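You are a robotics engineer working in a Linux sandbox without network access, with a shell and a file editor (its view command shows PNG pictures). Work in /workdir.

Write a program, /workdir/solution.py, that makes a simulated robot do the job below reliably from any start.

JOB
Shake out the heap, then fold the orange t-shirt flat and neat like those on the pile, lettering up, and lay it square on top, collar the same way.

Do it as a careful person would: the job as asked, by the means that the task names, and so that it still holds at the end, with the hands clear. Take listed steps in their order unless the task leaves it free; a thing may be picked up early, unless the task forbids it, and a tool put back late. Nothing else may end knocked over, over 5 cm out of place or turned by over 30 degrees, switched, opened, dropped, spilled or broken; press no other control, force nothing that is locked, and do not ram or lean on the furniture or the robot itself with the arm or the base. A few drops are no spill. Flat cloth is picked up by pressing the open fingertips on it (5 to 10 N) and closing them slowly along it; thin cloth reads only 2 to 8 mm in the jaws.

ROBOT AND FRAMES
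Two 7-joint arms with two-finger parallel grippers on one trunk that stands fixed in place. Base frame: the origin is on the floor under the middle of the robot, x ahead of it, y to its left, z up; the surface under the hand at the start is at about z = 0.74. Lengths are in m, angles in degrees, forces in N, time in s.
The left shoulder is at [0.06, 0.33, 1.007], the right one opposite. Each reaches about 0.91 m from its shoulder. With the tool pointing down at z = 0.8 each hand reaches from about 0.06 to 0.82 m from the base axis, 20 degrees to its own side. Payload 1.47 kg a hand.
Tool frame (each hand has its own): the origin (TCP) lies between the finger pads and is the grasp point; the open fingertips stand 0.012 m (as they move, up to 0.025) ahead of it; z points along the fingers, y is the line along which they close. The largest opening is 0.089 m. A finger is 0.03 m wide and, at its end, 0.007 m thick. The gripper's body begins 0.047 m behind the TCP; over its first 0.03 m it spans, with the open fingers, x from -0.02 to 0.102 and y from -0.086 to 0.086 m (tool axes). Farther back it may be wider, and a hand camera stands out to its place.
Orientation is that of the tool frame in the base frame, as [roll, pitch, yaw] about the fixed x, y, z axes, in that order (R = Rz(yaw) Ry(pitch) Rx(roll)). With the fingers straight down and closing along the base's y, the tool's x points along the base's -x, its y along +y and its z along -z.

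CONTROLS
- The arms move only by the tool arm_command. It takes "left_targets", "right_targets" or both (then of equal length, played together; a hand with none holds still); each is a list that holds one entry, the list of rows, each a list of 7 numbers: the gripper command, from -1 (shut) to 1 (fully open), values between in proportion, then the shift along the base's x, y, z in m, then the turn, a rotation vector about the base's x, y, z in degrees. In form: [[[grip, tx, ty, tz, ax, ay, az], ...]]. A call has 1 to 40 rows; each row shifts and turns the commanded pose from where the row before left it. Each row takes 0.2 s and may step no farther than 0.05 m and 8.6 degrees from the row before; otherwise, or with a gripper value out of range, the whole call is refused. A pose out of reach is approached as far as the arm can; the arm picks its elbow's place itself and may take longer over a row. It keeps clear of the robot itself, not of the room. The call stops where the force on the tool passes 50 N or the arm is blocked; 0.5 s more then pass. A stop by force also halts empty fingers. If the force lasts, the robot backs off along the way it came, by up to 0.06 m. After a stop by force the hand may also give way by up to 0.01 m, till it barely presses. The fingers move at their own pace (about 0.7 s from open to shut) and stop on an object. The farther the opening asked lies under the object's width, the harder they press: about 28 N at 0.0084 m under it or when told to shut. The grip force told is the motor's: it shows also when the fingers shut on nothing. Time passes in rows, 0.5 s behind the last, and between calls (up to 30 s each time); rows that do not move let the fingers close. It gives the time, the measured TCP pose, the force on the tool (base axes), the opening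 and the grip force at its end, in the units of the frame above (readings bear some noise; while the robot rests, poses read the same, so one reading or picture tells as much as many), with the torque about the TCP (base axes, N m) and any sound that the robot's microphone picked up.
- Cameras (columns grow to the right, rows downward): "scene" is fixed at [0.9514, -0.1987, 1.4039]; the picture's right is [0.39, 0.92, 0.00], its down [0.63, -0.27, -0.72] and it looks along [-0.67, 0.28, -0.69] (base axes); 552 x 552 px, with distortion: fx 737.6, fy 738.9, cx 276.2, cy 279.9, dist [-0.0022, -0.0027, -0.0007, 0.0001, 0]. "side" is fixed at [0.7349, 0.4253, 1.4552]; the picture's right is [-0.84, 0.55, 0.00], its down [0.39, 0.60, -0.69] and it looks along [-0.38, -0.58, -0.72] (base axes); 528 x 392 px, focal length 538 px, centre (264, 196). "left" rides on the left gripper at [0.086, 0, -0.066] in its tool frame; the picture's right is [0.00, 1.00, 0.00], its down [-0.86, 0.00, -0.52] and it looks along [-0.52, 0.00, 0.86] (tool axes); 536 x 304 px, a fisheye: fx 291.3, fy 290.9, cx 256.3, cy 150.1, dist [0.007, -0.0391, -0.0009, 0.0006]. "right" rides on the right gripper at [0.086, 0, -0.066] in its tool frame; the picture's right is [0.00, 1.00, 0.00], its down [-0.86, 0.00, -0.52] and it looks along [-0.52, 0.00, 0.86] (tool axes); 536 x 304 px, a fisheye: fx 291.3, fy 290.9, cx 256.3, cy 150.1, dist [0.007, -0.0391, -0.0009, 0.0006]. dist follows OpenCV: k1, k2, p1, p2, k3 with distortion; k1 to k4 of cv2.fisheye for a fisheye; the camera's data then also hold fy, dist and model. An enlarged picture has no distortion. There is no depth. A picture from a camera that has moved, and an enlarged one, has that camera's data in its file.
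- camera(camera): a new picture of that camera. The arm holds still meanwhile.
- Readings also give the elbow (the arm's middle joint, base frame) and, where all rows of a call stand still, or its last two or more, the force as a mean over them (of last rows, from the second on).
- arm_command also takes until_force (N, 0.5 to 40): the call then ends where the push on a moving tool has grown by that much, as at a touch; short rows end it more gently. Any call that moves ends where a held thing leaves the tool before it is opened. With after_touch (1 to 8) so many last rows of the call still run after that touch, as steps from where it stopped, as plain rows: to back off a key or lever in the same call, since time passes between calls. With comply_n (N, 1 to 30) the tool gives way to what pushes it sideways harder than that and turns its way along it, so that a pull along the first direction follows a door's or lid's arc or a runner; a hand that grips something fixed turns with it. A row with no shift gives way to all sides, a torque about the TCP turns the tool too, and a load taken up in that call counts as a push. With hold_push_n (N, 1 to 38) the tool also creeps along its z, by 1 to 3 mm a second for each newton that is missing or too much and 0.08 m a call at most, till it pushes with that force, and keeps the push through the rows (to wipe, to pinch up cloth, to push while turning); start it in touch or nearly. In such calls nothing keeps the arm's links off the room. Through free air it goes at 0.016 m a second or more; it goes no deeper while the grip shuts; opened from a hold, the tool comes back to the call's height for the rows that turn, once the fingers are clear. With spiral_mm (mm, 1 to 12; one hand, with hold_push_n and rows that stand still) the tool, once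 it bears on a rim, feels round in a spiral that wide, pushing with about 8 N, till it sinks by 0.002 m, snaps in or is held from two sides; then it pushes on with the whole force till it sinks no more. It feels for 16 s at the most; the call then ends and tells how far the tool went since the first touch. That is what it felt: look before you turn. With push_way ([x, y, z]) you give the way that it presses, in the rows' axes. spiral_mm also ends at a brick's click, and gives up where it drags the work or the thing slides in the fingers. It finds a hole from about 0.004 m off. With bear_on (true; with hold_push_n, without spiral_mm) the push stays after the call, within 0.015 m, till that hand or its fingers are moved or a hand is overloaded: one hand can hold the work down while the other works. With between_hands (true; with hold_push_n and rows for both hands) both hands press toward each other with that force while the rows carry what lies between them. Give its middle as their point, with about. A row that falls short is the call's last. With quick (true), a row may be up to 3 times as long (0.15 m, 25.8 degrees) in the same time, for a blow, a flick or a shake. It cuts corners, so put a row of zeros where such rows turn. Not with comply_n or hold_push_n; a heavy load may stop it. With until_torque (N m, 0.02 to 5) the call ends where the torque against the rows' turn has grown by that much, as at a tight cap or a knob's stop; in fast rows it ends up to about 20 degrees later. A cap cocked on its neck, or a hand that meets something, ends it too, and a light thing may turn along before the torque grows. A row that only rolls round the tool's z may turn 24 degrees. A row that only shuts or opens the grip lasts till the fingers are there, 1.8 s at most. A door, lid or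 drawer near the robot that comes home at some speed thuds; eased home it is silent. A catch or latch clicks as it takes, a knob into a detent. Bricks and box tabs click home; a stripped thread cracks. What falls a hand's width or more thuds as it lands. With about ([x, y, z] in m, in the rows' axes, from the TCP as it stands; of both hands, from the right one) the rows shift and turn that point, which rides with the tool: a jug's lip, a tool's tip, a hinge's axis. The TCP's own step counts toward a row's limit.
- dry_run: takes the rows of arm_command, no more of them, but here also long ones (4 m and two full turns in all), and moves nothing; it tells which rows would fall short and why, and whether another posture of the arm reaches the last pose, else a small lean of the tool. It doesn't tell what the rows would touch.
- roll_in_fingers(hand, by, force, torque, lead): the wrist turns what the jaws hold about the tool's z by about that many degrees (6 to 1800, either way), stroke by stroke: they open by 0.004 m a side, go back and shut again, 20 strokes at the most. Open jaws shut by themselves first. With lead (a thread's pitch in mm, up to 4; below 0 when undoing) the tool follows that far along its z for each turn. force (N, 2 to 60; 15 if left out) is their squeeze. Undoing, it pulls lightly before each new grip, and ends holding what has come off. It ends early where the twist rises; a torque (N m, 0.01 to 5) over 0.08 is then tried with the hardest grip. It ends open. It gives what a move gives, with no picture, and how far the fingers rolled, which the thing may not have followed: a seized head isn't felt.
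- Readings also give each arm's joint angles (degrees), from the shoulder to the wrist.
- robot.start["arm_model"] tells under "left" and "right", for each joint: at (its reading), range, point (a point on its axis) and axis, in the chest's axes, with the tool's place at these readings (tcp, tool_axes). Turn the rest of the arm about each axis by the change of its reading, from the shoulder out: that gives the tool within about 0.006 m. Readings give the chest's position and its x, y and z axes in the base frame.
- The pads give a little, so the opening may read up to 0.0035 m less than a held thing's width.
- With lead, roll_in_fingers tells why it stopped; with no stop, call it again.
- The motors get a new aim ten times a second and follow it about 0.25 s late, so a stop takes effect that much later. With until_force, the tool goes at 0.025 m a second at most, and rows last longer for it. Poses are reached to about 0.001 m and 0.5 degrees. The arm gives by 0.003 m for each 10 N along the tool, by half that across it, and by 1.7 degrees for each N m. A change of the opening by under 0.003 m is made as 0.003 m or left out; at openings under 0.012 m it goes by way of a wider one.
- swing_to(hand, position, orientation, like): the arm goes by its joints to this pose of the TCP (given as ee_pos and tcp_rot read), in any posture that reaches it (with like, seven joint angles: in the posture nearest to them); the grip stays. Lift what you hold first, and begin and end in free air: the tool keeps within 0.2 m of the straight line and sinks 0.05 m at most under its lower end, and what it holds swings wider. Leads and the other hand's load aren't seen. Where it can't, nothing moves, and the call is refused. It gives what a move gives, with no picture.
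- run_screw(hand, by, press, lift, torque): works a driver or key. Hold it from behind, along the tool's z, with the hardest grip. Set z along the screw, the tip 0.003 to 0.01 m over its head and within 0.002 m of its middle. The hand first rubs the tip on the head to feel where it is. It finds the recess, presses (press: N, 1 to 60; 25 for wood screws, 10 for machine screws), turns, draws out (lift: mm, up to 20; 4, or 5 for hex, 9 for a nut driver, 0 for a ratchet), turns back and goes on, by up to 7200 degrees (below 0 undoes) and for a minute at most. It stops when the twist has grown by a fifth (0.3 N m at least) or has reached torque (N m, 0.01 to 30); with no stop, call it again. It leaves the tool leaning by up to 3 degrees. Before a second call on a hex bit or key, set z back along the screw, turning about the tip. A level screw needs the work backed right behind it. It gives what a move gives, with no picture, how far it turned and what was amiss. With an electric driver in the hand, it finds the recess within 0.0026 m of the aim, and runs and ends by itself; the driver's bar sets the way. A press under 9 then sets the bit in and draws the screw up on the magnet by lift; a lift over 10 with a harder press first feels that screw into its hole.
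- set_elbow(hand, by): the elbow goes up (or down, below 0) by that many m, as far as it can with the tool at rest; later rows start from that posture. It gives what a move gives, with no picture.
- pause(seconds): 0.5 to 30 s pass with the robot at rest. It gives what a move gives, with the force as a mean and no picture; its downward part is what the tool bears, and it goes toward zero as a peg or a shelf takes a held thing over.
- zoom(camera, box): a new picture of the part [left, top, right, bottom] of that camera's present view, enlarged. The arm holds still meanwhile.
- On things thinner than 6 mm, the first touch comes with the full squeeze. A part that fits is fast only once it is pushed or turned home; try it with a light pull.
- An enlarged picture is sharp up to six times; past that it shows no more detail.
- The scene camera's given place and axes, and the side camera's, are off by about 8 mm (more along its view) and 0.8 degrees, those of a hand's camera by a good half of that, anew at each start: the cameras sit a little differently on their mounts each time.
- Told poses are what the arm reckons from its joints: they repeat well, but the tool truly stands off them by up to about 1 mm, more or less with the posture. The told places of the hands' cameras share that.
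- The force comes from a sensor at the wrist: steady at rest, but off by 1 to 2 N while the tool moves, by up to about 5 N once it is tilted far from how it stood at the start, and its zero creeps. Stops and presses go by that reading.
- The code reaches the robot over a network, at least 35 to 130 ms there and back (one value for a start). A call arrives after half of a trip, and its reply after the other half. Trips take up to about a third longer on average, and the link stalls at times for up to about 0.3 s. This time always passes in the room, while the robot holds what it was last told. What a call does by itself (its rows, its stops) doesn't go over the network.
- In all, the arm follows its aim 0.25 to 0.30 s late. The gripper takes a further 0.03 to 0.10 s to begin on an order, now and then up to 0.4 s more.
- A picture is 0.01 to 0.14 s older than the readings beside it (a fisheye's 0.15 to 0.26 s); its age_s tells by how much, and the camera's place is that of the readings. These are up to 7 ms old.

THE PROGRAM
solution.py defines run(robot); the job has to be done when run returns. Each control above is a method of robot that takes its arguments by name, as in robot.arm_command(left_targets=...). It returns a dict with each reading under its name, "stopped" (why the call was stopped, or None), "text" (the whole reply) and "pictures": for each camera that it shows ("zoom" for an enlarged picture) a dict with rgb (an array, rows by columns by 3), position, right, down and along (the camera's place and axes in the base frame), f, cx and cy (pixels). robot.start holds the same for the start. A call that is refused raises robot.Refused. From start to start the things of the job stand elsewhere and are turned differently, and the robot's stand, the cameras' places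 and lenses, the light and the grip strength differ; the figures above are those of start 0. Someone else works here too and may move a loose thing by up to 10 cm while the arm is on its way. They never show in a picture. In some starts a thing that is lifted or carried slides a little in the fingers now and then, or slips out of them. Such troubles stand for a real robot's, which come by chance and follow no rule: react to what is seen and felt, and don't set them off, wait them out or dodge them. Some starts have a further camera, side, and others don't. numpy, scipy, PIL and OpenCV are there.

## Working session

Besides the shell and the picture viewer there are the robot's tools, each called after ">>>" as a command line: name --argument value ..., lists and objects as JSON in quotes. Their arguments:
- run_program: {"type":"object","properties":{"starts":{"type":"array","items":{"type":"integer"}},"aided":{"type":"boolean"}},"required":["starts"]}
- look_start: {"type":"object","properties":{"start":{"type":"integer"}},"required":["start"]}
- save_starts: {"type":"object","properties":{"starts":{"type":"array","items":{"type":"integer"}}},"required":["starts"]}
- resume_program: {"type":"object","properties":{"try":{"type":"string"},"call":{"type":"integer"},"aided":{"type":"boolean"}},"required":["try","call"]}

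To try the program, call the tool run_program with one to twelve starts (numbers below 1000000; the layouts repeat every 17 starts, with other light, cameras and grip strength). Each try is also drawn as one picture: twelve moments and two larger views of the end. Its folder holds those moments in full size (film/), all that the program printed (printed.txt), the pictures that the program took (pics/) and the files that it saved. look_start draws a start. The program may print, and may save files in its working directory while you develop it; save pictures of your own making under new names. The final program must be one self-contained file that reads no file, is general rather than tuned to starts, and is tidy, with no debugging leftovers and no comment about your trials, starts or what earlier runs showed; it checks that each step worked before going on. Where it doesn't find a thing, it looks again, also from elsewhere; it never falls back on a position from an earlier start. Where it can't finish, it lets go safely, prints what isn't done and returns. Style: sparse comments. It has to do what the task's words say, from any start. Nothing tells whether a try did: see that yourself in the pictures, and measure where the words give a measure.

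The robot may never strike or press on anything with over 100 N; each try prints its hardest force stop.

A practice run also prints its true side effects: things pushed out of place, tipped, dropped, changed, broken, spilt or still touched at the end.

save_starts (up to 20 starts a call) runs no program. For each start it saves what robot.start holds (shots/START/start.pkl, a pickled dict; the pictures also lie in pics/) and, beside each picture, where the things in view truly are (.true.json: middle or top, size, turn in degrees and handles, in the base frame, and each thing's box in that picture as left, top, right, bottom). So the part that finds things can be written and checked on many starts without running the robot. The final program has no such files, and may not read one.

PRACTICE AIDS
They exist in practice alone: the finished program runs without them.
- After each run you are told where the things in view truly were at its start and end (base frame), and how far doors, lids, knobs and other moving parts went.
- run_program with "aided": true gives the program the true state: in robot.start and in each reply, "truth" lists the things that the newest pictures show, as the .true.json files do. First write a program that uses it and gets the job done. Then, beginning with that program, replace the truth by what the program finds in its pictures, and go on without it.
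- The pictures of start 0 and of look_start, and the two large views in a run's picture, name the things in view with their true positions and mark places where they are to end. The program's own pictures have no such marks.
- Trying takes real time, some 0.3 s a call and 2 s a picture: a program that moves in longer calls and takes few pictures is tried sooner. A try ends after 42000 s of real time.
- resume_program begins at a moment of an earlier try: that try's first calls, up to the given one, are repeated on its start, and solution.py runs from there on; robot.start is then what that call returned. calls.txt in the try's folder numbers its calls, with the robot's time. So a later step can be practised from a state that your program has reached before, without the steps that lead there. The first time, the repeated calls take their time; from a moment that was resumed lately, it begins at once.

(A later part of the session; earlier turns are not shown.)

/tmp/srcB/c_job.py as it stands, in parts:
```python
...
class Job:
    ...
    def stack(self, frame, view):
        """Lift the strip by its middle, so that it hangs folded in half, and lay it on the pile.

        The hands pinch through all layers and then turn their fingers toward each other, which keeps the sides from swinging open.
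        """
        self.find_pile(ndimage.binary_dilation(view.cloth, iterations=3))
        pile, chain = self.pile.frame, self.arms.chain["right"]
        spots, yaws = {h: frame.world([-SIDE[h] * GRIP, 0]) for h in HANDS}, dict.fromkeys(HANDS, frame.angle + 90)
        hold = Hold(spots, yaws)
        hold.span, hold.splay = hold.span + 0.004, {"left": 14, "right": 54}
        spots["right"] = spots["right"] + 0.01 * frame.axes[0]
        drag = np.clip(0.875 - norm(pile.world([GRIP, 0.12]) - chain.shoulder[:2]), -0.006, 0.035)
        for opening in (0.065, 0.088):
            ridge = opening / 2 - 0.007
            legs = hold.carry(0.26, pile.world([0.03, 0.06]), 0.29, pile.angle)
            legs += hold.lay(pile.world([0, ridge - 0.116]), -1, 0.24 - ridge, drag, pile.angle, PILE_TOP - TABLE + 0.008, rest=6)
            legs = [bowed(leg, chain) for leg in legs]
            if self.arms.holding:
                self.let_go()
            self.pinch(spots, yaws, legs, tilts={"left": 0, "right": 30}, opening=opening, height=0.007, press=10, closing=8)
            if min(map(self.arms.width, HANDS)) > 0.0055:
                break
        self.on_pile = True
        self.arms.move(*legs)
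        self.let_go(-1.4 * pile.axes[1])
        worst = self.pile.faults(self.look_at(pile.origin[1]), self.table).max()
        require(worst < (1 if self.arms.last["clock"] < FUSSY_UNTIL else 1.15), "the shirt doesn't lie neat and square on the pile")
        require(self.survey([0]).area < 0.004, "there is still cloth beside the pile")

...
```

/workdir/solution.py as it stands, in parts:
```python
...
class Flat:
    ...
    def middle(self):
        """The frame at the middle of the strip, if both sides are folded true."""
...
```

```bash
cd /workdir; cat src/b_eyes.py
```

```text
ORIGIN, CELL, SHAPE = np.array([0.15, -0.45]), 0.002, (450, 600)
GRID = ORIGIN + CELL * np.stack(np.indices(SHAPE), -1)
PILE_TOP = TABLE + 0.04
FOLDED = np.array([0.215, 0.244])

# The flat shirt: u across from its middle, v up from its hem.
HEM, SLEEVE, SHOULDER, NECK = np.array([[0.175, 0], [0.268, 0.345], [0.148, 0.435], [0.055, 0.48]])
HALF = np.array([HEM, [0.172, 0.29], [0.2, 0.258], SLEEVE, SHOULDER, NECK, [0.03, 0.467]])
OUTLINE = np.vstack([HALF, HALF[::-1] * [-1, 1]])
LETTERING = np.array([0, 0.338])
WIDTH = 0.2
ENDS, STRIP = np.array([[0.03, 0.43], [0.205, 0.193]])


def project(pic, points):
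    d = np.asarray(points, float) - pic["position"]
    x, y, z = d @ pic["right"], d @ pic["down"], d @ pic["along"]
    if pic.get("model") == "fisheye":
        r = np.hypot(x, y) + 1e-12
        t = np.arctan2(r, z)
        scale, behind = t * np.polyval([*pic["dist"][::-1], 1], t * t) / r, t > 1.2
    else:
        scale, behind = 1 / np.maximum(z, 1e-3), z < 1e-3
    uv = np.stack([pic["f"] * x * scale + pic["cx"], pic.get("fy", pic["f"]) * y * scale + pic["cy"]], -1)
    return np.where(behind[..., None], -1e4, uv)


def lookup(pic, image, points):
    uv = project(pic, points).astype(np.float32)
    return cv2.remap(image, uv[..., 0], uv[..., 1], cv2.INTER_LINEAR)


def past_fingers(pic):
    """255 where a hand's camera sees past its own open fingers."""
    right, down, along = (np.asarray(pic[k]) for k in ("right", "down", "along"))
    axes = np.array([-0.856 * down - 0.517 * along, right, -0.517 * down + 0.856 * along])
    tcp = pic["position"] - np.array([0.086, 0, -0.066]) @ axes
    image = np.full(pic["rgb"].shape[:2], 255, np.uint8)
    for s in (1, -1):
        box = [[x, s * y, z] for x in (-0.019, 0.018) for z, outer in ((0.016, 0.055), (-0.025, 0.065)) for y in (0.04, outer)]
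        cv2.fillConvexPoly(image, cv2.convexHull(project(pic, tcp + np.array(box) @ axes).astype(np.int32)), 0)
    return image


def from_above(pic, z):
    """The picture on the grid at height z, and where it shows anything."""
    points = np.dstack([GRID, np.full(SHAPE, z)])
    both = lookup(pic, np.dstack([pic["rgb"], past_fingers(pic)]), points)
    return both[..., :3], both[..., 3] > 250


def orangeness(rgb):
    f = cv2.GaussianBlur(rgb.astype(np.float32), (0, 0), 0.7) + 6
    return np.log(f[..., 0] / f[..., 2])


def cloth_and_ink(rgb, seen):
    """Orange cloth with its holes filled, and the purple print on it."""
    orange = orangeness(rgb)
    table = np.percentile(orange[seen], 25)
    cloth = ndimage.binary_opening(ndimage.binary_fill_holes((orange > table + 0.48) & seen), iterations=2)
    inner = ndimage.binary_erosion(cloth, iterations=4)
    if not inner.any():
        return cloth, inner
    blue = rgb[..., 2]
    ink = inner & (orange < np.median(orange[inner]) - 0.28) & (blue < 0.75 * np.median(blue[seen & ~cloth]))
    return cloth, ink


def creases(rgb, plain):
    """The depth of the sharpest shading on a patch of plain cloth."""
    weight = plain.astype(np.float32)
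    shade = np.log(rgb[..., :2].sum(-1, dtype=np.float32) + 8) * weight
    fine, coarse = (cv2.GaussianBlur(shade, (0, 0), s)[plain] / cv2.GaussianBlur(weight, (0, 0), s)[plain] for s in (1.5, 4))
    return np.percentile(abs(fine - coarse), 99)


def slant(letters):
    return wrap(bearing(np.linalg.eigh(np.cov(letters.T))[1][:, 1]), 180)


def largest(mask):
    labels, n = ndimage.label(mask)
    return labels == 1 + np.argmax(np.bincount(labels.ravel())[1:]) if n else mask


def sample(image, points):
    cells = np.rint((np.asarray(points) - ORIGIN) / CELL).astype(int)
    within = np.clip(cells, 0, np.array(SHAPE) - 1)
    return image[within[..., 0], within[..., 1]] * (cells == within).all(-1)


def painted(polygon):
    image = np.zeros(SHAPE, np.uint8)
    return cv2.fillPoly(image, [((polygon - ORIGIN) / CELL * 8)[:, ::-1].astype(np.int32)], 1, shift=3) > 0


def rectangle(width, length):
    return np.array([[1, -1], [1, 1], [-1, 1], [-1, -1]]) * [width / 2, length / 2]


def densely(polygon):
    return np.vstack([np.linspace(a, b, int(norm(b - a) / 0.004) + 1, endpoint=False) for a, b in zip(polygon, np.roll(polygon, -1, 0))])


class Frame:
    """A garment's place: v runs toward its collar, u to the right of that."""

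    def __init__(self, origin, angle):
        self.origin, self.angle = np.asarray(origin, float), angle
        self.axes = np.array([heading(angle - 90), heading(angle)])

    def world(self, uv):
        return self.origin + np.asarray(uv) @ self.axes

    def local(self, xy):
        return (xy - self.origin) @ self.axes.T


def match(layers, angles):
    """The frame in which the polygons of (image, polygon) layers cover the most of their images, and how much in m²."""
    cell, size, best = 3 * CELL, 121, (-np.inf, None)
    images = [cv2.resize(image.astype(np.float32), None, fx=1 / 3, fy=1 / 3, interpolation=cv2.INTER_AREA) for image, _ in layers]
    middle = (layers[0][1].max(0) + layers[0][1].min(0)) / 2
    for angle in angles:
        frame, score = Frame([0, 0], angle), 0
        for image, (_, polygon) in zip(images, layers):
            corners = (frame.world(polygon - middle) / cell + size // 2)[:, ::-1]
            kernel = cv2.fillPoly(np.zeros((size, size), np.float32), [(corners * 8).astype(np.int32)], 1, shift=3)
            score = score + cv2.filter2D(image, -1, kernel, borderType=cv2.BORDER_CONSTANT)
        if score.max() * cell ** 2 > best[0]:
            place = ORIGIN + CELL + cell * np.array(np.unravel_index(score.argmax(), score.shape))
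            best = score.max() * cell ** 2, Frame(place - frame.world(middle), angle)
    return best[1], best[0]


def table_edge(rgb, seen, outward, span, reach):
    """The first long straight edge met going outward from the middle, as its distance at the middle of the span and its slope."""
    along, out = np.meshgrid(np.arange(*span, 0.008), np.arange(*reach, CELL), indexing="ij")
    shade, slopes = np.log(cv2.GaussianBlur(rgb, (0, 0), 1) + 8.0), np.arange(-0.14, 0.15, 0.01)
    contrast = []
    for slope in slopes:
        points = (out + slope * (along - along.mean()))[..., None] * outward + along[..., None] * abs(outward[::-1])
        colours, shown = np.stack([sample(shade[..., c], points) for c in range(3)], -1), sample(seen, points)
        steps = np.ma.array(abs(colours[:, 4:] - colours[:, :-4]).sum(-1), mask=~(shown[:, 4:] & shown[:, :-4]))
        contrast.append(np.where(steps.count(0) > len(steps) / 4, np.ma.median(steps, 0).filled(0), 0))
    contrast = np.array(contrast)
    strong = np.flatnonzero(contrast.max(0) > 0.25)
    if not len(strong):
        return reach[1], 0.0
    near = contrast[:, strong[0]:strong[0] + 7]
    i, j = np.unravel_index(near.argmax(), near.shape)
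    return out[0, strong[0] + j + 2], slopes[i]


class Table:
    """The table's near and right edges, and how far each cell lies inside them."""

    def __init__(self, pic):
        rgb, seen = from_above(pic, TABLE)
        near, a = table_edge(rgb, seen, np.array([-1, 0]), (-0.2, 0.2), (-0.38, -0.19))
        right, b = table_edge(rgb, seen, np.array([0, -1]), (0.36, 0.8), (0.16, 0.37))
        self.right = -right
        self.inset = np.minimum(GRID[..., 0] + near + a * GRID[..., 1], GRID[..., 1] + right + b * (GRID[..., 0] - 0.58))


class Pile:
    """The top shirt of the pile, as a rectangle with its collar ahead; other marks cloth that isn't part of it."""

    def __init__(self, pic, table, other):
        rgb, seen = from_above(pic, PILE_TOP - 0.008)
        seen &= table.inset > 0
        cloth, ink = cloth_and_ink(rgb, seen)
        cloth &= ~other
        signed = (2.0 * cloth - 1) * seen
        frame, score = match([(2 * signed, rectangle(0.205, 0.225)), (-signed, rectangle(0.235, 0.255))], range(-90, 90, 5))
        own = largest(cloth & painted(frame.world(rectangle(0.24, 0.26))))
        require(score > 0.04 and (ink & own).sum() > 30, "the pile isn't in view")
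        (x, y), size, angle = cv2.minAreaRect(GRID[own].astype(np.float32))
        away = [x, y] - GRID[ink & own].mean(0)
        turns = max(range(4), key=lambda k: heading(angle + 90 * k) @ away)
        self.frame = Frame([x, y], wrap(angle + 90 * turns))
        self.width, self.length = size[1 - turns % 2], size[turns % 2]
        self.whole = seen[ndimage.binary_dilation(own, iterations=4)].all()
        self.corners = self.frame.world(rectangle(self.width + 0.016, self.length + 0.016))

    def hides(self, pic):
        """The cells of the table that lie under or behind the pile in this picture."""
        eye = np.asarray(pic["position"])
        behind = eye[:2] + (self.corners - eye[:2]) * (eye[2] - TABLE) / (eye[2] - PILE_TOP)
        return painted(cv2.convexHull(np.vstack([self.corners, behind]).astype(np.float32))[:, 0])

    def stands(self, pic):
        rgb, seen = from_above(pic, PILE_TOP - 0.008)
        own = painted(self.frame.world(rectangle(0.18, 0.2))) & seen
        return cloth_and_ink(rgb, seen)[0][own].sum() >= 0.92 * own.sum()

    def faults(self, pic, table):
        """How far a shirt on the pile juts out, its print is out of place and turned, and its top is creased, as shares of what may be."""
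        rgb, seen = from_above(pic, PILE_TOP + 0.012)
        cloth, ink = cloth_and_ink(rgb, seen & (table.inset > -0.02))
        cloth, letters = largest(cloth), self.frame.local(GRID[ink])
        letters = letters[(abs(letters) < [0.13, 0.075]).all(1)]
        require(len(letters) > 120, "the print doesn't show on the pile")
        jut = (np.percentile(abs(self.frame.local(GRID[cloth])), 99.9, axis=0) - FOLDED / 2).max()
        middle = np.percentile(letters, [1.5, 98.5], axis=0).mean(0)
        chest = painted(self.frame.world(middle + rectangle(0.16, 0.135) - [0, 0.02]))
        plain = chest & ndimage.binary_erosion(cloth, iterations=6) & ~ndimage.binary_dilation(ink, iterations=3)
        return np.r_[jut / 0.014, abs(middle + [0.003, 0.021]) / 0.018, abs(slant(letters)) / 6, creases(rgb, plain) / 0.1]


class View:
    """The shirt on the table, seen from above."""

    def __init__(self, pic, table, pile, within=True):
        rgb, seen = from_above(pic, TABLE + 0.004)
        self.clear = seen & (table.inset > -0.035) & ~pile.hides(pic)
        self.seen = self.clear & (table.inset > 0.002)
        cloth, ink = cloth_and_ink(rgb, self.seen)
        self.overhanging = cloth_and_ink(rgb, self.clear)[0]
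        self.cloth = largest(cloth & within)
        self.ink, self.points = ink & self.cloth, GRID[self.cloth]
        self.area = len(self.points) * CELL ** 2

    def inside(self, point, inset):
        """The place a little way inside the outline near a point, and the outward bearing there."""
        far = norm(self.points - point)
        outward = unit(point - self.points[far < max(0.045, far.min() + 0.02)].mean(0))
        return point - inset * outward, bearing(outward)

    def rim_near(self, point):
        rim = GRID[self.cloth & ~ndimage.binary_erosion(self.cloth | ~self.seen)]
        return rim[np.argmin(norm(rim - point))]

    def end(self, start, way, overhang=False):
        """Where the cloth ends along a ray from a point on it."""
        line = start + np.arange(0, 0.6, 0.001)[:, None] * unit(way)
        return line[np.argmin(sample(self.overhanging if overhang else self.cloth, line))]

    def place(self, outline, angles=range(0, 360, 6)):
        """The frame in which an outline best fits the cloth, and the share of the two that coincides."""
        layers = [((2.0 * self.cloth - 1) * self.seen, outline), (3.0 * self.ink, rectangle(0.16, 0.09) + LETTERING)]
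        frame = match(layers, angles)[0]
        frame = match(layers, frame.angle + np.arange(-3, 3.1, 1.5))[0]
        shape = painted(frame.world(outline)) & self.seen
        return frame, (shape & self.cloth).sum() / max((shape | self.cloth).sum(), 1)

    def lettering(self, frame):
        """The points of the print in a frame, or None where it doesn't show."""
        uv = frame.local(GRID[self.ink])
        uv = uv[(abs(uv - LETTERING) < [0.115, 0.075]).all(1)]
        return uv if len(uv) > 120 else None

    def sleeve(self, frame, side):
        """How much of a sleeve's place is covered."""
        shape = painted(frame.world(HALF[1:5] * [side, 1])) & self.seen
        return self.cloth[shape].mean() if shape.any() else 0.0


class Flat:
    """The shirt lying across the table with its print up and its collar to the right, each side either open or folded under."""

    def __init__(self, view):
        outlines = [np.clip(OUTLINE, [low, 0], [high, 1]) for low in (-1, -WIDTH / 2) for high in (1, WIDTH / 2)]
        fits = [view.place(outline, range(-105, -74, 6)) for outline in outlines]
        self.view, (self.frame, overlap) = view, max(fits, key=lambda fit: fit[1])
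        letters = view.lettering(self.frame)
        require(overlap > 0.75 and letters is not None, "the shirt doesn't lie flat with its print up")
        self.letters, self.slant = np.percentile(letters, [1.5, 98.5], axis=0).mean(0), slant(letters)
        self.open = {side: view.sleeve(self.frame, side) > 0.5 for side in (1, -1)}
        self.collar = self.find_collar()

    def edge(self, side):
        """One side's edge as a line u(v); an open side's ends below its sleeve."""
        v = np.arange(0.05, 0.22 if self.open[side] else 0.41, 0.01)
        u = np.array([self.frame.local(self.view.end(self.frame.world([0, k]), side * self.frame.axes[0]))[0] for k in v])
        line = np.poly1d(np.polyfit(v, u, 1))
        require(np.percentile(abs(u - line(v)), 90) < 0.011, "an edge isn't straight")
        return line

    def find_collar(self):
        """The u of the collar's middle, told by the notch in the top edge or else by the print."""
        u, up = np.arange(-0.14, 0.141, 0.004), self.frame.axes[1]
        ends = np.array([self.view.end(self.frame.world([k, 0.36]), up, overhang=True) for k in u])
        v = self.frame.local(ends)[:, 1]
        shown = sample(self.view.clear, ends + 0.003 * up) & (v > 0.41)
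        fits = [(0.004, self.letters[0])]
        for middle in fits[0][1] + np.arange(-0.035, 0.036, 0.001):
            use = shown & (abs(u - middle) < 0.092)
            if use.sum() > 20:
                gap = (v - np.interp(abs(u - middle), *HALF[:3:-1].T))[use]
                fits.append((np.std(gap - np.polyval(np.polyfit(u[use], gap, 1), u[use])), middle))
        return min(fits)[1]

    def first_fold(self, side):
        """The line to lift the shirt by for a side's fold, as u at the hem and the shoulder; a folded side keeps its fold."""
        edge = self.edge(side)(ENDS)
        return np.array([edge[0] - side * 0.074, self.collar + side * 0.093]) if self.open[side] else edge - side * 0.013

    def second_fold(self, side):
        """The same for an open side, going by the other side's fold, if that one is true."""
        require(self.open[side] and not self.open[-side], "the first fold didn't hold")
        hem, top = self.edge(-side)(ENDS)
        line = np.array([hem + side * 0.196, (self.collar + top) / 2 + side * 0.148])
        true = abs(side * (self.collar - top) - 0.087) < 0.018 and abs(line[0] - self.first_fold(side)[0]) < 0.028
        require(true and abs(self.slant) < 7.5, "the first fold is out of place")
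        return line

    def ends(self, fold):
        """Where a fold's line meets the hem and the shoulder."""
        a, b = self.frame.world(np.c_[fold, ENDS])
        ends = np.array([self.view.end((a + b) / 2, a - b), self.view.end((a + b) / 2, b - a)])
        require(abs(norm(ends[0] - ends[1]) - 0.456) < 0.035 and abs(fold[0] - fold[1]) < 0.05, "the shirt isn't smooth")
        return ends

    def middle(self):
        """The frame at the middle of the strip, if both sides are folded true."""
        require(not any(self.open.values()), "a sleeve sticks out")
        right, left = self.edge(1), self.edge(-1)
        require(abs((right + left)(0.43) / 2 - self.collar) < 0.015 and abs(self.slant) < 8, "the collar and print are askew")
        require((abs((right - left)(ENDS) - STRIP) < 0.02).all(), "the strip's width is off")
        a, b = self.frame.world([[(right + left)(v) / 2, v] for v in (0, 0.48)])
        frame = Frame(a, bearing(b - a))
        u, v = frame.local(self.view.points).T
        require(abs(np.ptp(np.percentile(v, [0.5, 99.7])) - 0.465) < 0.028, "the strip's length is off")
        require(np.percentile(abs(u), 99.8) < WIDTH / 2 + 0.022, "something sticks out")
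        return Frame(frame.world([0, self.letters[1] - 0.107]), frame.angle)


def camera_offset(pic, tcp, axes):
    """How far a hand camera misplaces things below it, told by where it sees the other hand's open fingertips."""
    ahead, misses = unit(axes[:2, 2]), []
    across = np.array([-ahead[1], ahead[0]])
    a, b = np.meshgrid(np.arange(-0.03, 0.03, 0.0005), np.arange(-0.03, 0.03, 0.0005), indexing="ij")
    for side in (1, -1):
        tip = tcp + axes @ [-0.015, side * (OPEN / 2 + 0.0035), 0.012]
        shifts = a[..., None] * ahead + b[..., None] * across
        red = lookup(pic, pic["rgb"], tip + np.dstack([shifts, 0 * a]))[..., 0]
        dark = largest(red < (np.percentile(red, 3) + np.median(red[-20:])) / 2)
        end = dark & (a > a[dark].max(initial=-1) - 0.003)
        if not end.any() or a[end].max() > 0.025 or np.ptp(b[end]) > 0.02:
            return None
        misses.append(a[end].max() * ahead + b[end].mean() * across)
    return np.mean(misses, 0) if norm(misses[0] - misses[1]) < 0.008 else None


class Doubled:
    """The shirt as it lies doubled along a line between two far points of its outline, after being laid down by them."""

    def __init__(self, view, middle):
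        bins, self.middle, self.miss = np.arange(-0.21, 0.215, 0.01), middle, np.inf
        shown = self.profile(view.points[:, 1] - middle[1], middle[0] - view.points[:, 0], bins)
        ends = [HALF[2], SLEEVE, (SLEEVE + SHOULDER) / 2, SHOULDER, (SHOULDER + NECK) / 2, NECK]
        for held in [(HEM * [-1, 1], end) for end in ends] + [(SLEEVE * [-1, 1], SLEEVE)]:
            for turn in (90, -90):
                line = Frame((held[0] + held[1]) / 2, bearing(held[1] - held[0]) + turn)
                along, out = line.local(densely(OUTLINE)).T
                for shift in np.arange(-0.04, 0.041, 0.01):
                    gap = shown - self.profile(along + shift, abs(out), bins)
                    for slope in (-0.12, -0.06, 0, 0.06, 0.12):
                        lag = np.clip(np.median(gap - slope * bins), -0.07, 0.03)
                        miss = np.minimum(abs(gap - slope * bins - lag), 0.04).mean() + 0.03 * abs(shift) + 0.01 * abs(slope)
                        if miss < self.miss:
                            self.miss, self.held, self.line, self.fit = miss, held, line, (shift, slope, lag)
        self.smooth = self.fit[2] > -0.057

    @staticmethod
    def profile(along, out, bins):
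        near = abs(along[:, None] - bins) < 0.006
        return np.where(near, out[:, None], 0).max(0, initial=0)

    def flap(self, uv):
        return np.sign(self.line.local(uv)[1])

    def world(self, uv, flap=None):
        """Where a point of the shirt lies, or would lie if the given flap went on flat."""
        (along, out), (shift, slope, lag) = self.line.local(uv), self.fit
        out *= flap or self.flap(uv)
        return self.middle + [-out - lag - slope * (along + shift), along + shift - slope * out]

    def exposed(self, uv):
        along, out = self.line.local(densely(OUTLINE)).T
        own = self.line.local(uv)
        return abs(own[1]) > self.profile(along, -self.flap(uv) * out, own[0] + np.array([-0.015, 0, 0.015])).max() + 0.02
```

```bash
cd /workdir; cat src/v_ghost.py; cat /tmp/g.py; cat dev/stackstats.py; cat src/z_dev.py
```

```text
def ghost(robot):
    job = Job(robot)
    job.begin()
    pic = None
    stands = Pile.stands

    def told(self, pic):
        rgb, seen = from_above(pic, PILE_TOP - 0.008)
        own = painted(self.frame.world(rectangle(0.18, 0.2)))
        say("  = stands", stands(self, pic), (own & seen).sum() / own.sum(), cloth_and_ink(rgb, seen)[0][own & seen].mean())
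        return stands(self, pic)
    Pile.stands = told
    job.survey()
    stance = Job.stance
    Job.stance = lambda *a: stance(*a) + [0, 0, 0.11, 0, 0, 0, 0]
    Arms.width = lambda self, h: 0.007
    move = Arms.move

    def m(self, *legs, **o):
        if "hold_push_n" in o:
            move(self, legs[1], guard=False)
        elif len(legs) > 6:
            for leg in legs:
                move(self, leg, guard=False)
        else:
            move(self, *legs, **o)
    Arms.move = m

    def stop(onward):
        raise Enough
    job.let_go = stop
    job.stack(Frame([0.557 - 0.03 * (_N % 2), job.centre - 0.01], -90 + 3), type("V", (), {"cloth": np.zeros(SHAPE, bool)}))


_run = ghost
import pickle,glob,numpy as np,re,sys
for f in sorted(glob.glob(f'/workdir/runs/{sys.argv[1]}_*/dump.pkl'),key=lambda f:int(re.search(r'start(\d+)',f)[1])):
    calls=pickle.load(open(f,'rb'))[0]; print(f[14:-9]); t=None
    i=max(k for k,c in enumerate(calls) if c[0]=='zoom')
    for name,kw,r in calls[i+1:]:
        if 'right_elbow' in r:
            e=np.array(r['right_elbow']); n=len(next((v[0] for a,v in kw.items() if a.endswith('targets')),[]))
            print('   %-8s n=%2d dt %.1f'%(name[:8],n,r['clock']-(t or r['clock'])),np.round(r['right_joint angles']).astype(int),'mast %.0f'%(1000*np.linalg.norm(e[:2]-[-0.09,0])),r['right_ee_pos'],(r['stopped'] or '')[:80],[l[:100] for l in r['text'].splitlines() if not l.startswith(("left_", "right_", "clock", "chest", "left joints", "right joints", "hardest", "stops so", "stopped"))] or ''); t=r['clock']
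"""stackstats.py [srcdir] : right arm's worst joints in the stack step over strip places"""
import sys; sys.path.insert(0,'/workdir/dev')
import numpy as np, pickle, time
from mock2 import Mock, K
from packets import PILES
src=sys.argv[1]; part=int(sys.argv[2])
G={}; exec(''.join(open(f'{src}/{f}.py').read() for f in ('a_arms','b_eyes','c_job')),G); globals().update({k:v for k,v in G.items() if not k.startswith('__')})
class Done(Exception): pass
class M(Mock):
    def arm_command(s,**k):
        n=len(next(v for a,v in k.items() if a.endswith('targets'))[0]); notes=[]
        r=Mock.arm_command(s,**k); s.notes+=r['text'].splitlines(); return r
    def swing_to(s,**k): s.swings+=1; return Mock.swing_to(s,**k)
ik=K['right'].ik; Q=[]
def spy(*a):
    q,e=ik(*a); Q.append(np.r_[np.degrees(q),e,np.linalg.norm(K['right'].fk(q)[2][3,:2]-[-0.09,0])]); return q,e
K['right'].ik=spy
Arms.width=lambda self,h:0.007
for n in range(part,17,2):
    rng=np.random.default_rng(n); out=[]
    for t in range(int(sys.argv[3])):
        m=M(n); m.notes=[]; m.swings=0; job=Job(m); B=n in (6,7,8,9,11,14)
        x,y,a=PILES[n]; fr=Frame([x,y],a+90)
        e=rng.uniform(-5,8); q={'left':np.array([32,-26,-20,85,-14,91,6.]),'right':np.array([37+0.3*e,39+e,-68-2*e,55,37+1.6*e,104,-14])}
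        for h,s in (('left',LOOK+[0,y,0,0,0,0,0]),('right',PARK)): m.q[h]=np.radians(job.arms.chain[h].solve(q[h],s))
        job.arms.last=m.reply(); job.arms.resync(); job.pile=type('P',(),{'frame':fr}); job.find_pile=lambda *a:0
        def stop(y): raise Done
        job.look_at=stop; job.pile.faults=None; job.table=None; Q.clear(); t0=time.process_time()
        strip=Frame([rng.uniform(0.52,0.565),rng.uniform(-0.075,-0.035) if B else rng.uniform(-0.055,0.005)],-90+rng.uniform(-3.5,3.5))
        try: job.stack(strip,type('V',(),{'cloth':np.zeros(SHAPE,bool)}))
        except Done: pass
        except Trouble as e: m.notes.append('TROUBLE '+str(e))
        A=np.array(Q); out.append('%2.0f/%2.0f/%3.0f%s%s'%(abs(A[:,5]).min(),A[:,1].min(),1000*A[:,8].min(),'s'*m.swings,''.join(c for c,w in (('L','limit'),('S','short'),('F','fast'),('T','TROUBLE')) if any(w in l for l in m.notes))))
    print('%2d'%n,*['%-13s'%o for o in out],'cpu %.1f'%(time.process_time()-t0),flush=True)


import os, pickle, time, traceback, functools
_N = int(os.getcwd().split("start")[-1]) if "_start" in os.getcwd() else int(os.environ.get("N", 0))
_LOG = open("log.txt", "w") if "_start" in os.getcwd() else __import__("sys").stdout
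_CALLS, _DUMP = [], []
LIMIT = 235


class Enough(BaseException):
    pass


def say(*a):
    print(*a, file=_LOG, flush=True)


def short(v):
    if isinstance(v, np.ndarray):
        return np.round(v, 3).tolist() if v.size < 9 else "array"
    if isinstance(v, (float, np.floating)):
        return round(float(v), 3)
        return {k: short(x) for k, x in v.items()} if "rgb" not in v else "pic"
    if isinstance(v, (list, tuple)):
        return [short(x) for x in v] if len(v) < 5 else "list"
    if isinstance(v, Frame):
        return "Frame", short(v.origin), short(float(v.angle))
    if isinstance(v, Hold):
        return "Hold", short(v.span)
    if isinstance(v, View):
        return "View", short(v.area), int(v.ink.sum())
    if isinstance(v, np.poly1d):
        return short(v.coeffs)
    return v


class Spy:
    def __init__(self, robot):
        self.r, self.start, self.Refused, self.clock, self.job = robot, robot.start, robot.Refused, 0, None
        self.first = robot.start.get("clock", 0)

    def __getattr__(self, name):
        def call(**k):
            if self.clock - self.first > LIMIT:
                raise Enough
            r = getattr(self.r, name)(**k)
            self.clock = r.get("clock", self.clock)
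            _CALLS.append((name, k, {a: b for a, b in r.items() if a != "pictures"}))
            n = len(next((v[0] for a, v in k.items() if a.endswith("targets")), []))
            head = "[%d t=%.1f] %s" % (len(_CALLS), self.clock, name)
            if name in ("camera", "zoom"):
                t = [u for u in r.get("truth", []) if u["name"] == "orange t-shirt"]
                say(head, k.get("camera"), [(u.get("own_corners"), u.get("neck"), u.get("lies_open")) for u in t])
                _DUMP.append((len(_CALLS), name, k, r["pictures"], r.get("truth")))
            else:
                say(head, n, {a: b for a, b in k.items() if not a.endswith("targets") and a not in ("position", "orientation", "like", "quick")}, "STOP " + r["stopped"][:130] if r.get("stopped") else "")
                if "left_ee_pos" in r:
                    for h in HANDS:
                        say("    %s p=%s w=%.4f f=%s q=%s" % (h[0], short(np.array(r[h + "_ee_pos"])), r[h + "_width"], r[h + "_wrist_force"], [round(v) for v in r[h + "_joint angles"]]),
                            ("room %.3f" % self.job.arms.chain[h].margins(np.array(r[h + "_joint angles"])).min()) + (" gap %.3f" % self.job.arms.gap({g: [np.array(r[g + "_joint angles"])] for g in HANDS}) if h == "right" else "") if self.job else "")
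                for line in r["text"].splitlines():
                    if not line.startswith(("left_", "right_", "clock", "chest", "left joints", "right joints", "hardest", "stops so", "stopped")):
                        say("    !", line[:260])
            return r
        return call


def traced(cls, *names):
    for name in names:
        def wrap_(f, name=name):
            @functools.wraps(f)
            def g(self, *a, **k):
                if cls is Job:
                    say(">", name, *[short(x) for x in a[:2 if name == "pinch" else 3]])
                try:
                    out = f(self, *a, **k)
                except Trouble as t:
                    if not getattr(t, "told", 0):
                        say("TROUBLE in", name, ":", t)
                    t.told = 1
                    raise
                if name == "__init__":
                    say("  =", cls.__name__, {a: short(b) for a, b in vars(self).items() if not isinstance(b, np.ndarray) or b.size < 9})
                elif out is not None:
                    say("  =", name, short(out))
                return out
            return g
        setattr(cls, name, wrap_(getattr(cls, name)))


traced(Job, *[n for n in "begin find_pile pinch take_lowest pick_up untangle lay_doubled spread clear_side fold_grips fold_side stack recover".split() if hasattr(Job, n)])

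traced(Flat, "__init__", "edge", "first_fold", "second_fold", "ends", "middle")
traced(Pile, "faults")
for _c in (Table, Pile, Doubled):
    traced(_c, "__init__")
_offset, _run, _init = camera_offset, run, Job.__init__


def camera_offset(*a):
    out = _offset(*a)
    say("  = offset", None if out is None else np.round(out, 4))
    return out


def _job_init(self, robot):
    _init(self, robot)
    robot.job = self


Job.__init__ = _job_init


def variant():
    pass


def run(robot):
    variant()
    spy = Spy(robot)
    try:
        _run(spy)
    except Enough:
        say("TIME UP")
    except Exception:
        say(traceback.format_exc())
        print("CRASH")
    if "_start" in os.getcwd():
        pickle.dump((_CALLS, _DUMP, {k: v for k, v in robot.start.items() if k != "pictures"}), open("dump.pkl", "wb"))
```

```bash
cd /workdir; python3 /tmp/g.py 023 2>&1 | cut -c1-190 | head -90; ls runs | head -100 | tr '\n' ' '
```

```text
023_start0
   arm_comm n= 9 dt 0.0 [121  61 -86 127  72  40  -7] mast 104 [0.4957, -0.0187, 0.8797]  
   arm_comm n= 8 dt 4.4 [121  61 -86 127  72  40  -6] mast 104 [0.4958, -0.0186, 0.8799]  
   arm_comm n= 2 dt 1.9 [ 137   70 -101  136   72   29   -5] mast 109 [0.4827, -0.0229, 1.0219]  
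   arm_comm n= 2 dt 1.7 [132  48 -95 125  94  24 -52] mast 143 [0.4985, 0.0605, 1.0324]  
   arm_comm n= 2 dt 1.8 [108  39 -81 106  98  44 -79] mast 191 [0.5338, 0.1527, 1.0424]  
   arm_comm n= 3 dt 2.2 [ 70  54 -61  62  99  72 -82] mast 302 [0.5753, 0.2612, 1.0532]  
   arm_comm n= 2 dt 1.8 [  66   63  -60   50  105   52 -104] mast 318 [0.6444, 0.2895, 1.0481]  
   arm_comm n= 6 dt 2.5 [  66   64  -60   50  105   52 -104] mast 321 [0.6461, 0.2895, 1.0469]  
   arm_comm n= 1 dt 1.2 [ 65  65 -61  50 105  61 -91] mast 325 [0.6234, 0.2903, 1.0196]  
   arm_comm n= 4 dt 1.7 [  84   59  -52   85  114   58 -104] mast 231 [0.4851, 0.2901, 0.847]  
   arm_comm n= 2 dt 1.0 [  92   55  -51   95  118   53 -110] mast 193 [0.4258, 0.2894, 0.8249]  
023_start1
   arm_comm n= 9 dt 0.0 [127  65 -89 129  72  44  -3] mast 92 [0.4655, -0.0014, 0.8815]  
   arm_comm n= 8 dt 4.4 [127  65 -88 129  72  43  -3] mast 92 [0.4658, -0.0011, 0.8812]  
   arm_comm n= 3 dt 2.5 [ 145   61 -101  138   53   22   11] mast 148 [0.4527, -0.0043, 1.0216]  
   arm_comm n= 2 dt 1.8 [142  30 -92 133  56   1 -19] mast 213 [0.47, 0.0652, 1.0297]  
   arm_comm n= 4 dt 1.6 [ 84  10 -33 117  66   2 -60] mast 303 [0.5007, 0.1374, 1.0385]  
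   arm_comm n= 2 dt 1.2 [ 67  26 -26  91  73  32 -79] mast 299 [0.5398, 0.2212, 1.0445]  
   arm_comm n= 3 dt 1.5 [ 53  51 -19  50  70  50 -93] mast 345 [0.5775, 0.3145, 1.0515]  
   arm_comm n= 3 dt 2.3 [  57   61  -18   44  125   22 -174] mast 331 [0.6237, 0.3506, 1.0458]  
   arm_comm n= 6 dt 2.7 [  57   61  -18   44  126   23 -175] mast 332 [0.6236, 0.3524, 1.0429]  
   arm_comm n= 2 dt 1.1 [  61   60  -28   48   87   34 -120] mast 323 [0.6002, 0.3481, 1.0173]  
   arm_comm n= 4 dt 1.6 [  62   57  -20   68   89   47 -103] mast 309 [0.4876, 0.3335, 0.847]  
   arm_comm n= 2 dt 1.0 [  68   51  -19   82   96   42 -112] mast 279 [0.4286, 0.3261, 0.8253]  
023_start3
   arm_comm n= 9 dt 0.0 [128  63 -90 134  75  41  -8] mast 97 [0.4664, -0.0321, 0.8801]  
   arm_comm n= 8 dt 4.2 [128  63 -90 133  74  42  -8] mast 97 [0.4662, -0.0318, 0.88]  
   arm_comm n= 3 dt 1.5 [ 147   64 -104  142   61   23    3] mast 152 [0.4519, -0.0331, 1.0225]  
   arm_comm n= 2 dt 1.0 [146  31 -98 135  70   3 -34] mast 215 [0.4733, 0.0293, 1.0297]  
   arm_comm n= 3 dt 1.4 [106   7 -57 121  78   4 -73] mast 309 [0.5044, 0.0945, 1.0375]  
   arm_comm n= 2 dt 1.0 [ 84  25 -51  99  82  41 -86] mast 275 [0.5446, 0.1692, 1.0443]  
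   arm_comm n= 3 dt 1.2 [ 54  53 -39  50  84  72 -82] mast 356 [0.5876, 0.257, 1.0546]  
   arm_comm n= 2 dt 1.9 [  59   59  -41   49   94   45 -117] mast 338 [0.6459, 0.2934, 1.0458]  
   arm_comm n= 6 dt 2.6 [  59   58  -40   49   94   46 -117] mast 340 [0.6467, 0.2915, 1.0465]  
   arm_comm n= 1 dt 1.0 [  58   58  -39   51   90   53 -104] mast 341 [0.6245, 0.2897, 1.0188]  
   arm_comm n= 4 dt 2.2 [  69   52  -33   82   98   54 -110] mast 288 [0.495, 0.2784, 0.8478]  
   arm_comm n= 2 dt 1.8 [  74   46  -30   94  103   49 -118] mast 264 [0.4364, 0.2701, 0.8233]  
023_start4
   arm_comm n= 9 dt 0.0 [121  60 -87 129  73  40  -9] mast 104 [0.4957, -0.0322, 0.8805]  
   arm_comm n= 8 dt 3.2 [121  60 -87 129  73  40  -9] mast 104 [0.4956, -0.0321, 0.8804]  
   arm_comm n= 3 dt 1.2 [ 138   69 -102  137   72   29   -6] mast 112 [0.4814, -0.0328, 1.0228]  
   arm_comm n= 2 dt 1.9 [136  48 -99 130  95  24 -54] mast 148 [0.4933, 0.0336, 1.0295]  
   arm_comm n= 2 dt 1.1 [118  37 -88 116  99  41 -82] mast 189 [0.5184, 0.1103, 1.0377]  
   arm_comm n= 2 dt 1.8 [ 84  44 -68  86  98  69 -90] mast 251 [0.5526, 0.1995, 1.0437]  
   arm_comm n= 3 dt 2.2 [  64   61  -58   50  107   70 -121] mast 327 [0.5824, 0.3031, 1.0505]  
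   arm_comm n= 3 dt 1.8 [  72   78  -70   52  175   52 -176] mast 294 [0.6206, 0.3524, 1.0442]  
   arm_comm n= 6 dt 1.8 [  72   78  -70   52  175   52 -175] mast 293 [0.6206, 0.3521, 1.0449]  
   arm_comm n= 2 dt 1.0 [  71   75  -76   52  139   63 -141] mast 300 [0.5972, 0.3416, 1.0147]  
   arm_comm n= 4 dt 1.4 [  74   78  -70   63  123   88 -104] mast 284 [0.4932, 0.2992, 0.8478]  
   arm_comm n= 2 dt 1.8 [  86   74  -69   82  122   90 -112] mast 225 [0.4407, 0.277, 0.8236]  
023_start5
   arm_comm n= 9 dt 0.0 [128  64 -90 134  74  42  -8] mast 95 [0.4648, -0.0342, 0.8802]  
   arm_comm n= 8 dt 3.6 [128  63 -90 134  74  42  -8] mast 97 [0.4653, -0.0339, 0.8802]  
   arm_comm n= 3 dt 2.5 [ 147   63 -104  142   61   23    3] mast 152 [0.4525, -0.0356, 1.0217]  
   arm_comm n= 3 dt 2.1 [ 151   24 -101  135   70   -1  -41] mast 245 [0.4717, 0.0308, 1.0304]  
   arm_comm n= 3 dt 1.6 [ 155  -13 -105  126   29   -4  -42] mast 399 [0.5059, 0.1054, 1.0374]  
   arm_comm n= 2 dt 2.0 [ 174  -37 -120   95   13   22  -56] mast 464 [0.5493, 0.192, 1.0444]  
   arm_comm n= 3 dt 1.6 [175 -70 -95  77 -47  37 -43] mast 525 [0.568, 0.2396, 1.0472]  ['right hand out of reach, approached as far as the arm can: row 2 (row 2: joint 1 at its end (1 is at
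023_start7
   arm_comm n= 9 dt 0.0 [128  61 -91 137  76  41 -13] mast 102 [0.4653, -0.0608, 0.8801]  
   arm_comm n= 8 dt 3.8 [129  62 -91 137  76  40 -13] mast 101 [0.4661, -0.0612, 0.88]  
   arm_comm n= 2 dt 2.3 [ 147   67 -106  145   68   26   -4] mast 149 [0.4522, -0.0615, 1.0216]  
   arm_comm n= 2 dt 1.3 [ 151   39 -106  137   90   15  -54] mast 203 [0.4529, 0.0229, 1.0319]  
   arm_comm n= 2 dt 1.1 [131  22 -90 120  90  28 -83] mast 242 [0.4711, 0.1199, 1.0431]  
   arm_comm n= 3 dt 2.0 [ 88  37 -62  89  91  64 -90] mast 245 [0.4974, 0.2311, 1.0525]  
   arm_comm n= 2 dt 1.9 [ 62  56 -53  54  94  70 -80] mast 330 [0.5943, 0.2638, 1.0508]  
   arm_comm n= 6 dt 2.7 [ 62  56 -53  53  94  70 -80] mast 333 [0.5967, 0.2618, 1.0487]  
   arm_comm n= 1 dt 1.7 [ 69  53 -55  66  96  68 -86] mast 300 [0.5729, 0.2604, 1.0204]  
   arm_comm n= 4 dt 2.2 [  94   46  -49  104  115   51 -114] mast 197 [0.4056, 0.2631, 0.8461]  
   arm_comm n= 2 dt 2.1 [ 100   43  -46  111  122   46 -120] mast 179 [0.3451, 0.2627, 0.8249]  
023_start8
   arm_comm n= 9 dt 0.0 [122  67 -90 132  79  46 -14] mast 91 [0.4956, -0.0567, 0.8804]  
   arm_comm n= 8 dt 4.3 [122  66 -90 132  80  45 -16] mast 92 [0.4955, -0.0572, 0.8804]  
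   arm_comm n= 2 dt 1.8 [ 137   76 -104  140   80   35  -12] mast 102 [0.4826, -0.0588, 1.0218]  
   arm_comm n= 2 dt 1.3 [ 141   63 -106  136   98   37  -48] mast 132 [0.4566, 0.0315, 1.0328]  
   arm_comm n= 2 dt 1.7 [ 134   52 -102  124  105   50  -74] mast 136 [0.4449, 0.1284, 1.0427]  
   arm_comm n= 2 dt 1.8 [109  48 -85  99 103  69 -87] mast 166 [0.4446, 0.2401, 1.0517]  
   arm_comm n= 2 dt 1.8 [ 83  56 -75  73 107  73 -81] mast 246 [0.5436, 0.2665, 1.0509]  
   arm_comm n= 6 dt 2.6 [ 83  56 -75  73 107  73 -81] mast 246 [0.5457, 0.2654, 1.0493]  
   arm_comm n= 1 dt 1.6 [ 89  55 -74  82 108  70 -86] mast 220 [0.5206, 0.2654, 1.0193]  
   arm_comm n= 4 dt 2.1 [ 115   58  -67  110  128   56 -104] mast 114 [0.3566, 0.2773, 0.8478]  
   arm_comm n= 2 dt 1.2 [ 123   57  -65  114  133   51 -106] mast 101 [0.2949, 0.2808, 0.8246]  
023_start9
   arm_comm n= 9 dt 0.0 [129  67 -94 140  81  46 -17] mast 91 [0.4654, -0.0859, 0.8812]  
   arm_comm n= 8 dt 4.2 [128  67 -94 140  81  46 -17] mast 91 [0.4662, -0.0858, 0.8803]  
   arm_comm n= 2 dt 1.4 [ 147   69 -108  148   73   28  -11] mast 151 [0.4514, -0.0856, 1.0227]  
   arm_comm n= 2 dt 1.0 [ 151   53 -108  141   89   23  -43] mast 180 [0.4407, 0.0019, 1.0327]  
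   arm_comm n= 2 dt 1.1 [ 144   41 -103  129   98   32  -71] mast 185 [0.4402, 0.097, 1.0424]  
   arm_comm n= 2 dt 1.3 [118  35 -83 109  95  49 -84] mast 192 [0.4492, 0.1992, 1.0517]  
002_start0 003_start0 003_start13 003_start6 004_start0 004_start1 004_start13 004_start16 004_start2 004_start3 004_start4 004_start5 004_start6 004_start7 004_start8 004_start9 005_start9 006_start0 007_start0 007_start1 007_start10 007_start11 007_start12 007_start14 007_start15 007_start2 007_start4 007_start5 007_start6 007_start8 008_start0 008_start1 008_start10 008_start11 008_start12 008_start14 008_start2 008_start4 008_start5 008_start6 008_start8 008_start9 009_start0 009_start1 009_start10 009_start11 009_start2 009_start3 009_start4 009_start5 009_start6 009_start7 009_start8 009_start9 010_start0 010_start1 010_start10 010_start11 010_start2 010_start3 010_start4 010_start5 010_start6 010_start7 010_start8 010_start9 011_start0 011_start1 011_start11 011_start12 011_start14 011_start15 011_start16 011_start2 011_start4 011_start5 011_start7 011_start8 012_start17 012_start18 012_start19 012_start20 012_start22 012_start23 012_start26 012_start27 012_start29 012_start30 012_start32 012_start33 013_start0 013_start1 013_start10 013_start11 013_start12 013_start13 013_start15 013_start2 013_start3 013_start4 
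```

```bash
cd /workdir; python3 - <<'E'
import pickle,glob,re,numpy as np
for f in sorted(glob.glob('runs/022_*/log.txt'),key=lambda f:int(re.search(r'start(\d+)',f)[1])):
    L=open(f).read().splitlines()
    idx=[i for i,l in enumerate(L) if l.startswith('> stack')]
    print(f, int(re.search(r'start(\d+)',f)[1])%17)
    for i in idx[:1]:
        print('  ',L[i][:120])
        for l in L[i:i+45]:
            if l.startswith('    r ') : print('     ',l[:150])
            elif l.startswith('['): print('   ',l[:80])
            if 'faults' in l: break
    break
E
```

```text
runs/022_start51/log.txt 0
   > stack ('Frame', [0.558, -0.03], -90.53) ('View', 0.094, 1008)
    [77 t=198.8] arm_command 4 {} 
          r p=[0.639, -0.301, 1.12] w=0.0884 f=[0.2, 0.1, 0.1] q=[39, 41, -73, 55, 41, 106, -16] room 0.040 gap 0.516
    [78 t=198.8] zoom left [([[0.616, 0.215, 0.745], [0.497, 0.211, 0.742], [0.613, 
    [79 t=202.5] arm_command 9 {} 
          r p=[0.497, -0.028, 0.771] w=0.0648 f=[0.3, -1.0, 0.6] q=[110, 61, -66, 126, 83, 25, -9] room 0.040 gap 0.051
    [80 t=206.3] arm_command 10 {'hold_push_n': 10} 
          r p=[0.503, -0.027, 0.773] w=0.0084 f=[0.8, 0.0, 12.1] q=[110, 62, -66, 125, 82, 25, -9] room 0.042 gap 0.050
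    [81 t=212.5] arm_command 27 {} 
          r p=[0.425, 0.29, 0.819] w=0.0076 f=[2.7, -1.3, 3.9] q=[84, 50, -38, 94, 113, 46, -114] room 0.084 gap 0.155
    [82 t=215.7] arm_command 6 {} 
          r p=[0.369, 0.29, 0.927] w=0.0504 f=[0.9, -2.0, 1.0] q=[94, 33, -42, 103, 101, 39, -104] room 0.033 gap 0.159
    [83 t=217.5] arm_command 6 {} 
          r p=[0.639, -0.049, 1.12] w=0.0888 f=[0.3, 0.5, 0.3] q=[58, 43, -69, 53, 45, 94, 8] room 0.032 gap 0.450
    [84 t=219.2] arm_command 5 {} 
          r p=[0.639, -0.3, 1.121] w=0.0888 f=[0.3, 0.1, 0.2] q=[38, 40, -70, 56, 39, 105, -15] room 0.041 gap 0.521
    [85 t=219.2] zoom left [([[0.587, 0.414, 0.788], [0.613, 0.305, 0.795], [0.551, 
```

```bash
cd /workdir; cp -r src /tmp/src_023; python3 - <<'E'
p='src/c_job.py'; s=open(p).read()
s=s.replace("""        hold.span, hold.splay = hold.span + 0.004, {"left": 14, "right": 54}
""","""        hold.span, hold.splay = hold.span + 0.004, {"left": 14, "right": 54}
        hold.middle[0] = max(hold.middle[0], 0.565)  # any nearer, the right wrist would straighten on the way
""")
open(p,'w').write(s)
p='src/v_ghost.py'; s=open(p).read()
s=s.replace("0.557 - 0.03 * (_N % 2)","0.522")
open(p,'w').write(s)
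E
dev/build.sh z_dev.py v_ghost.py; python3 -c "import ast;ast.parse(open('solution.py').read())"
```

```text
(no output)
```

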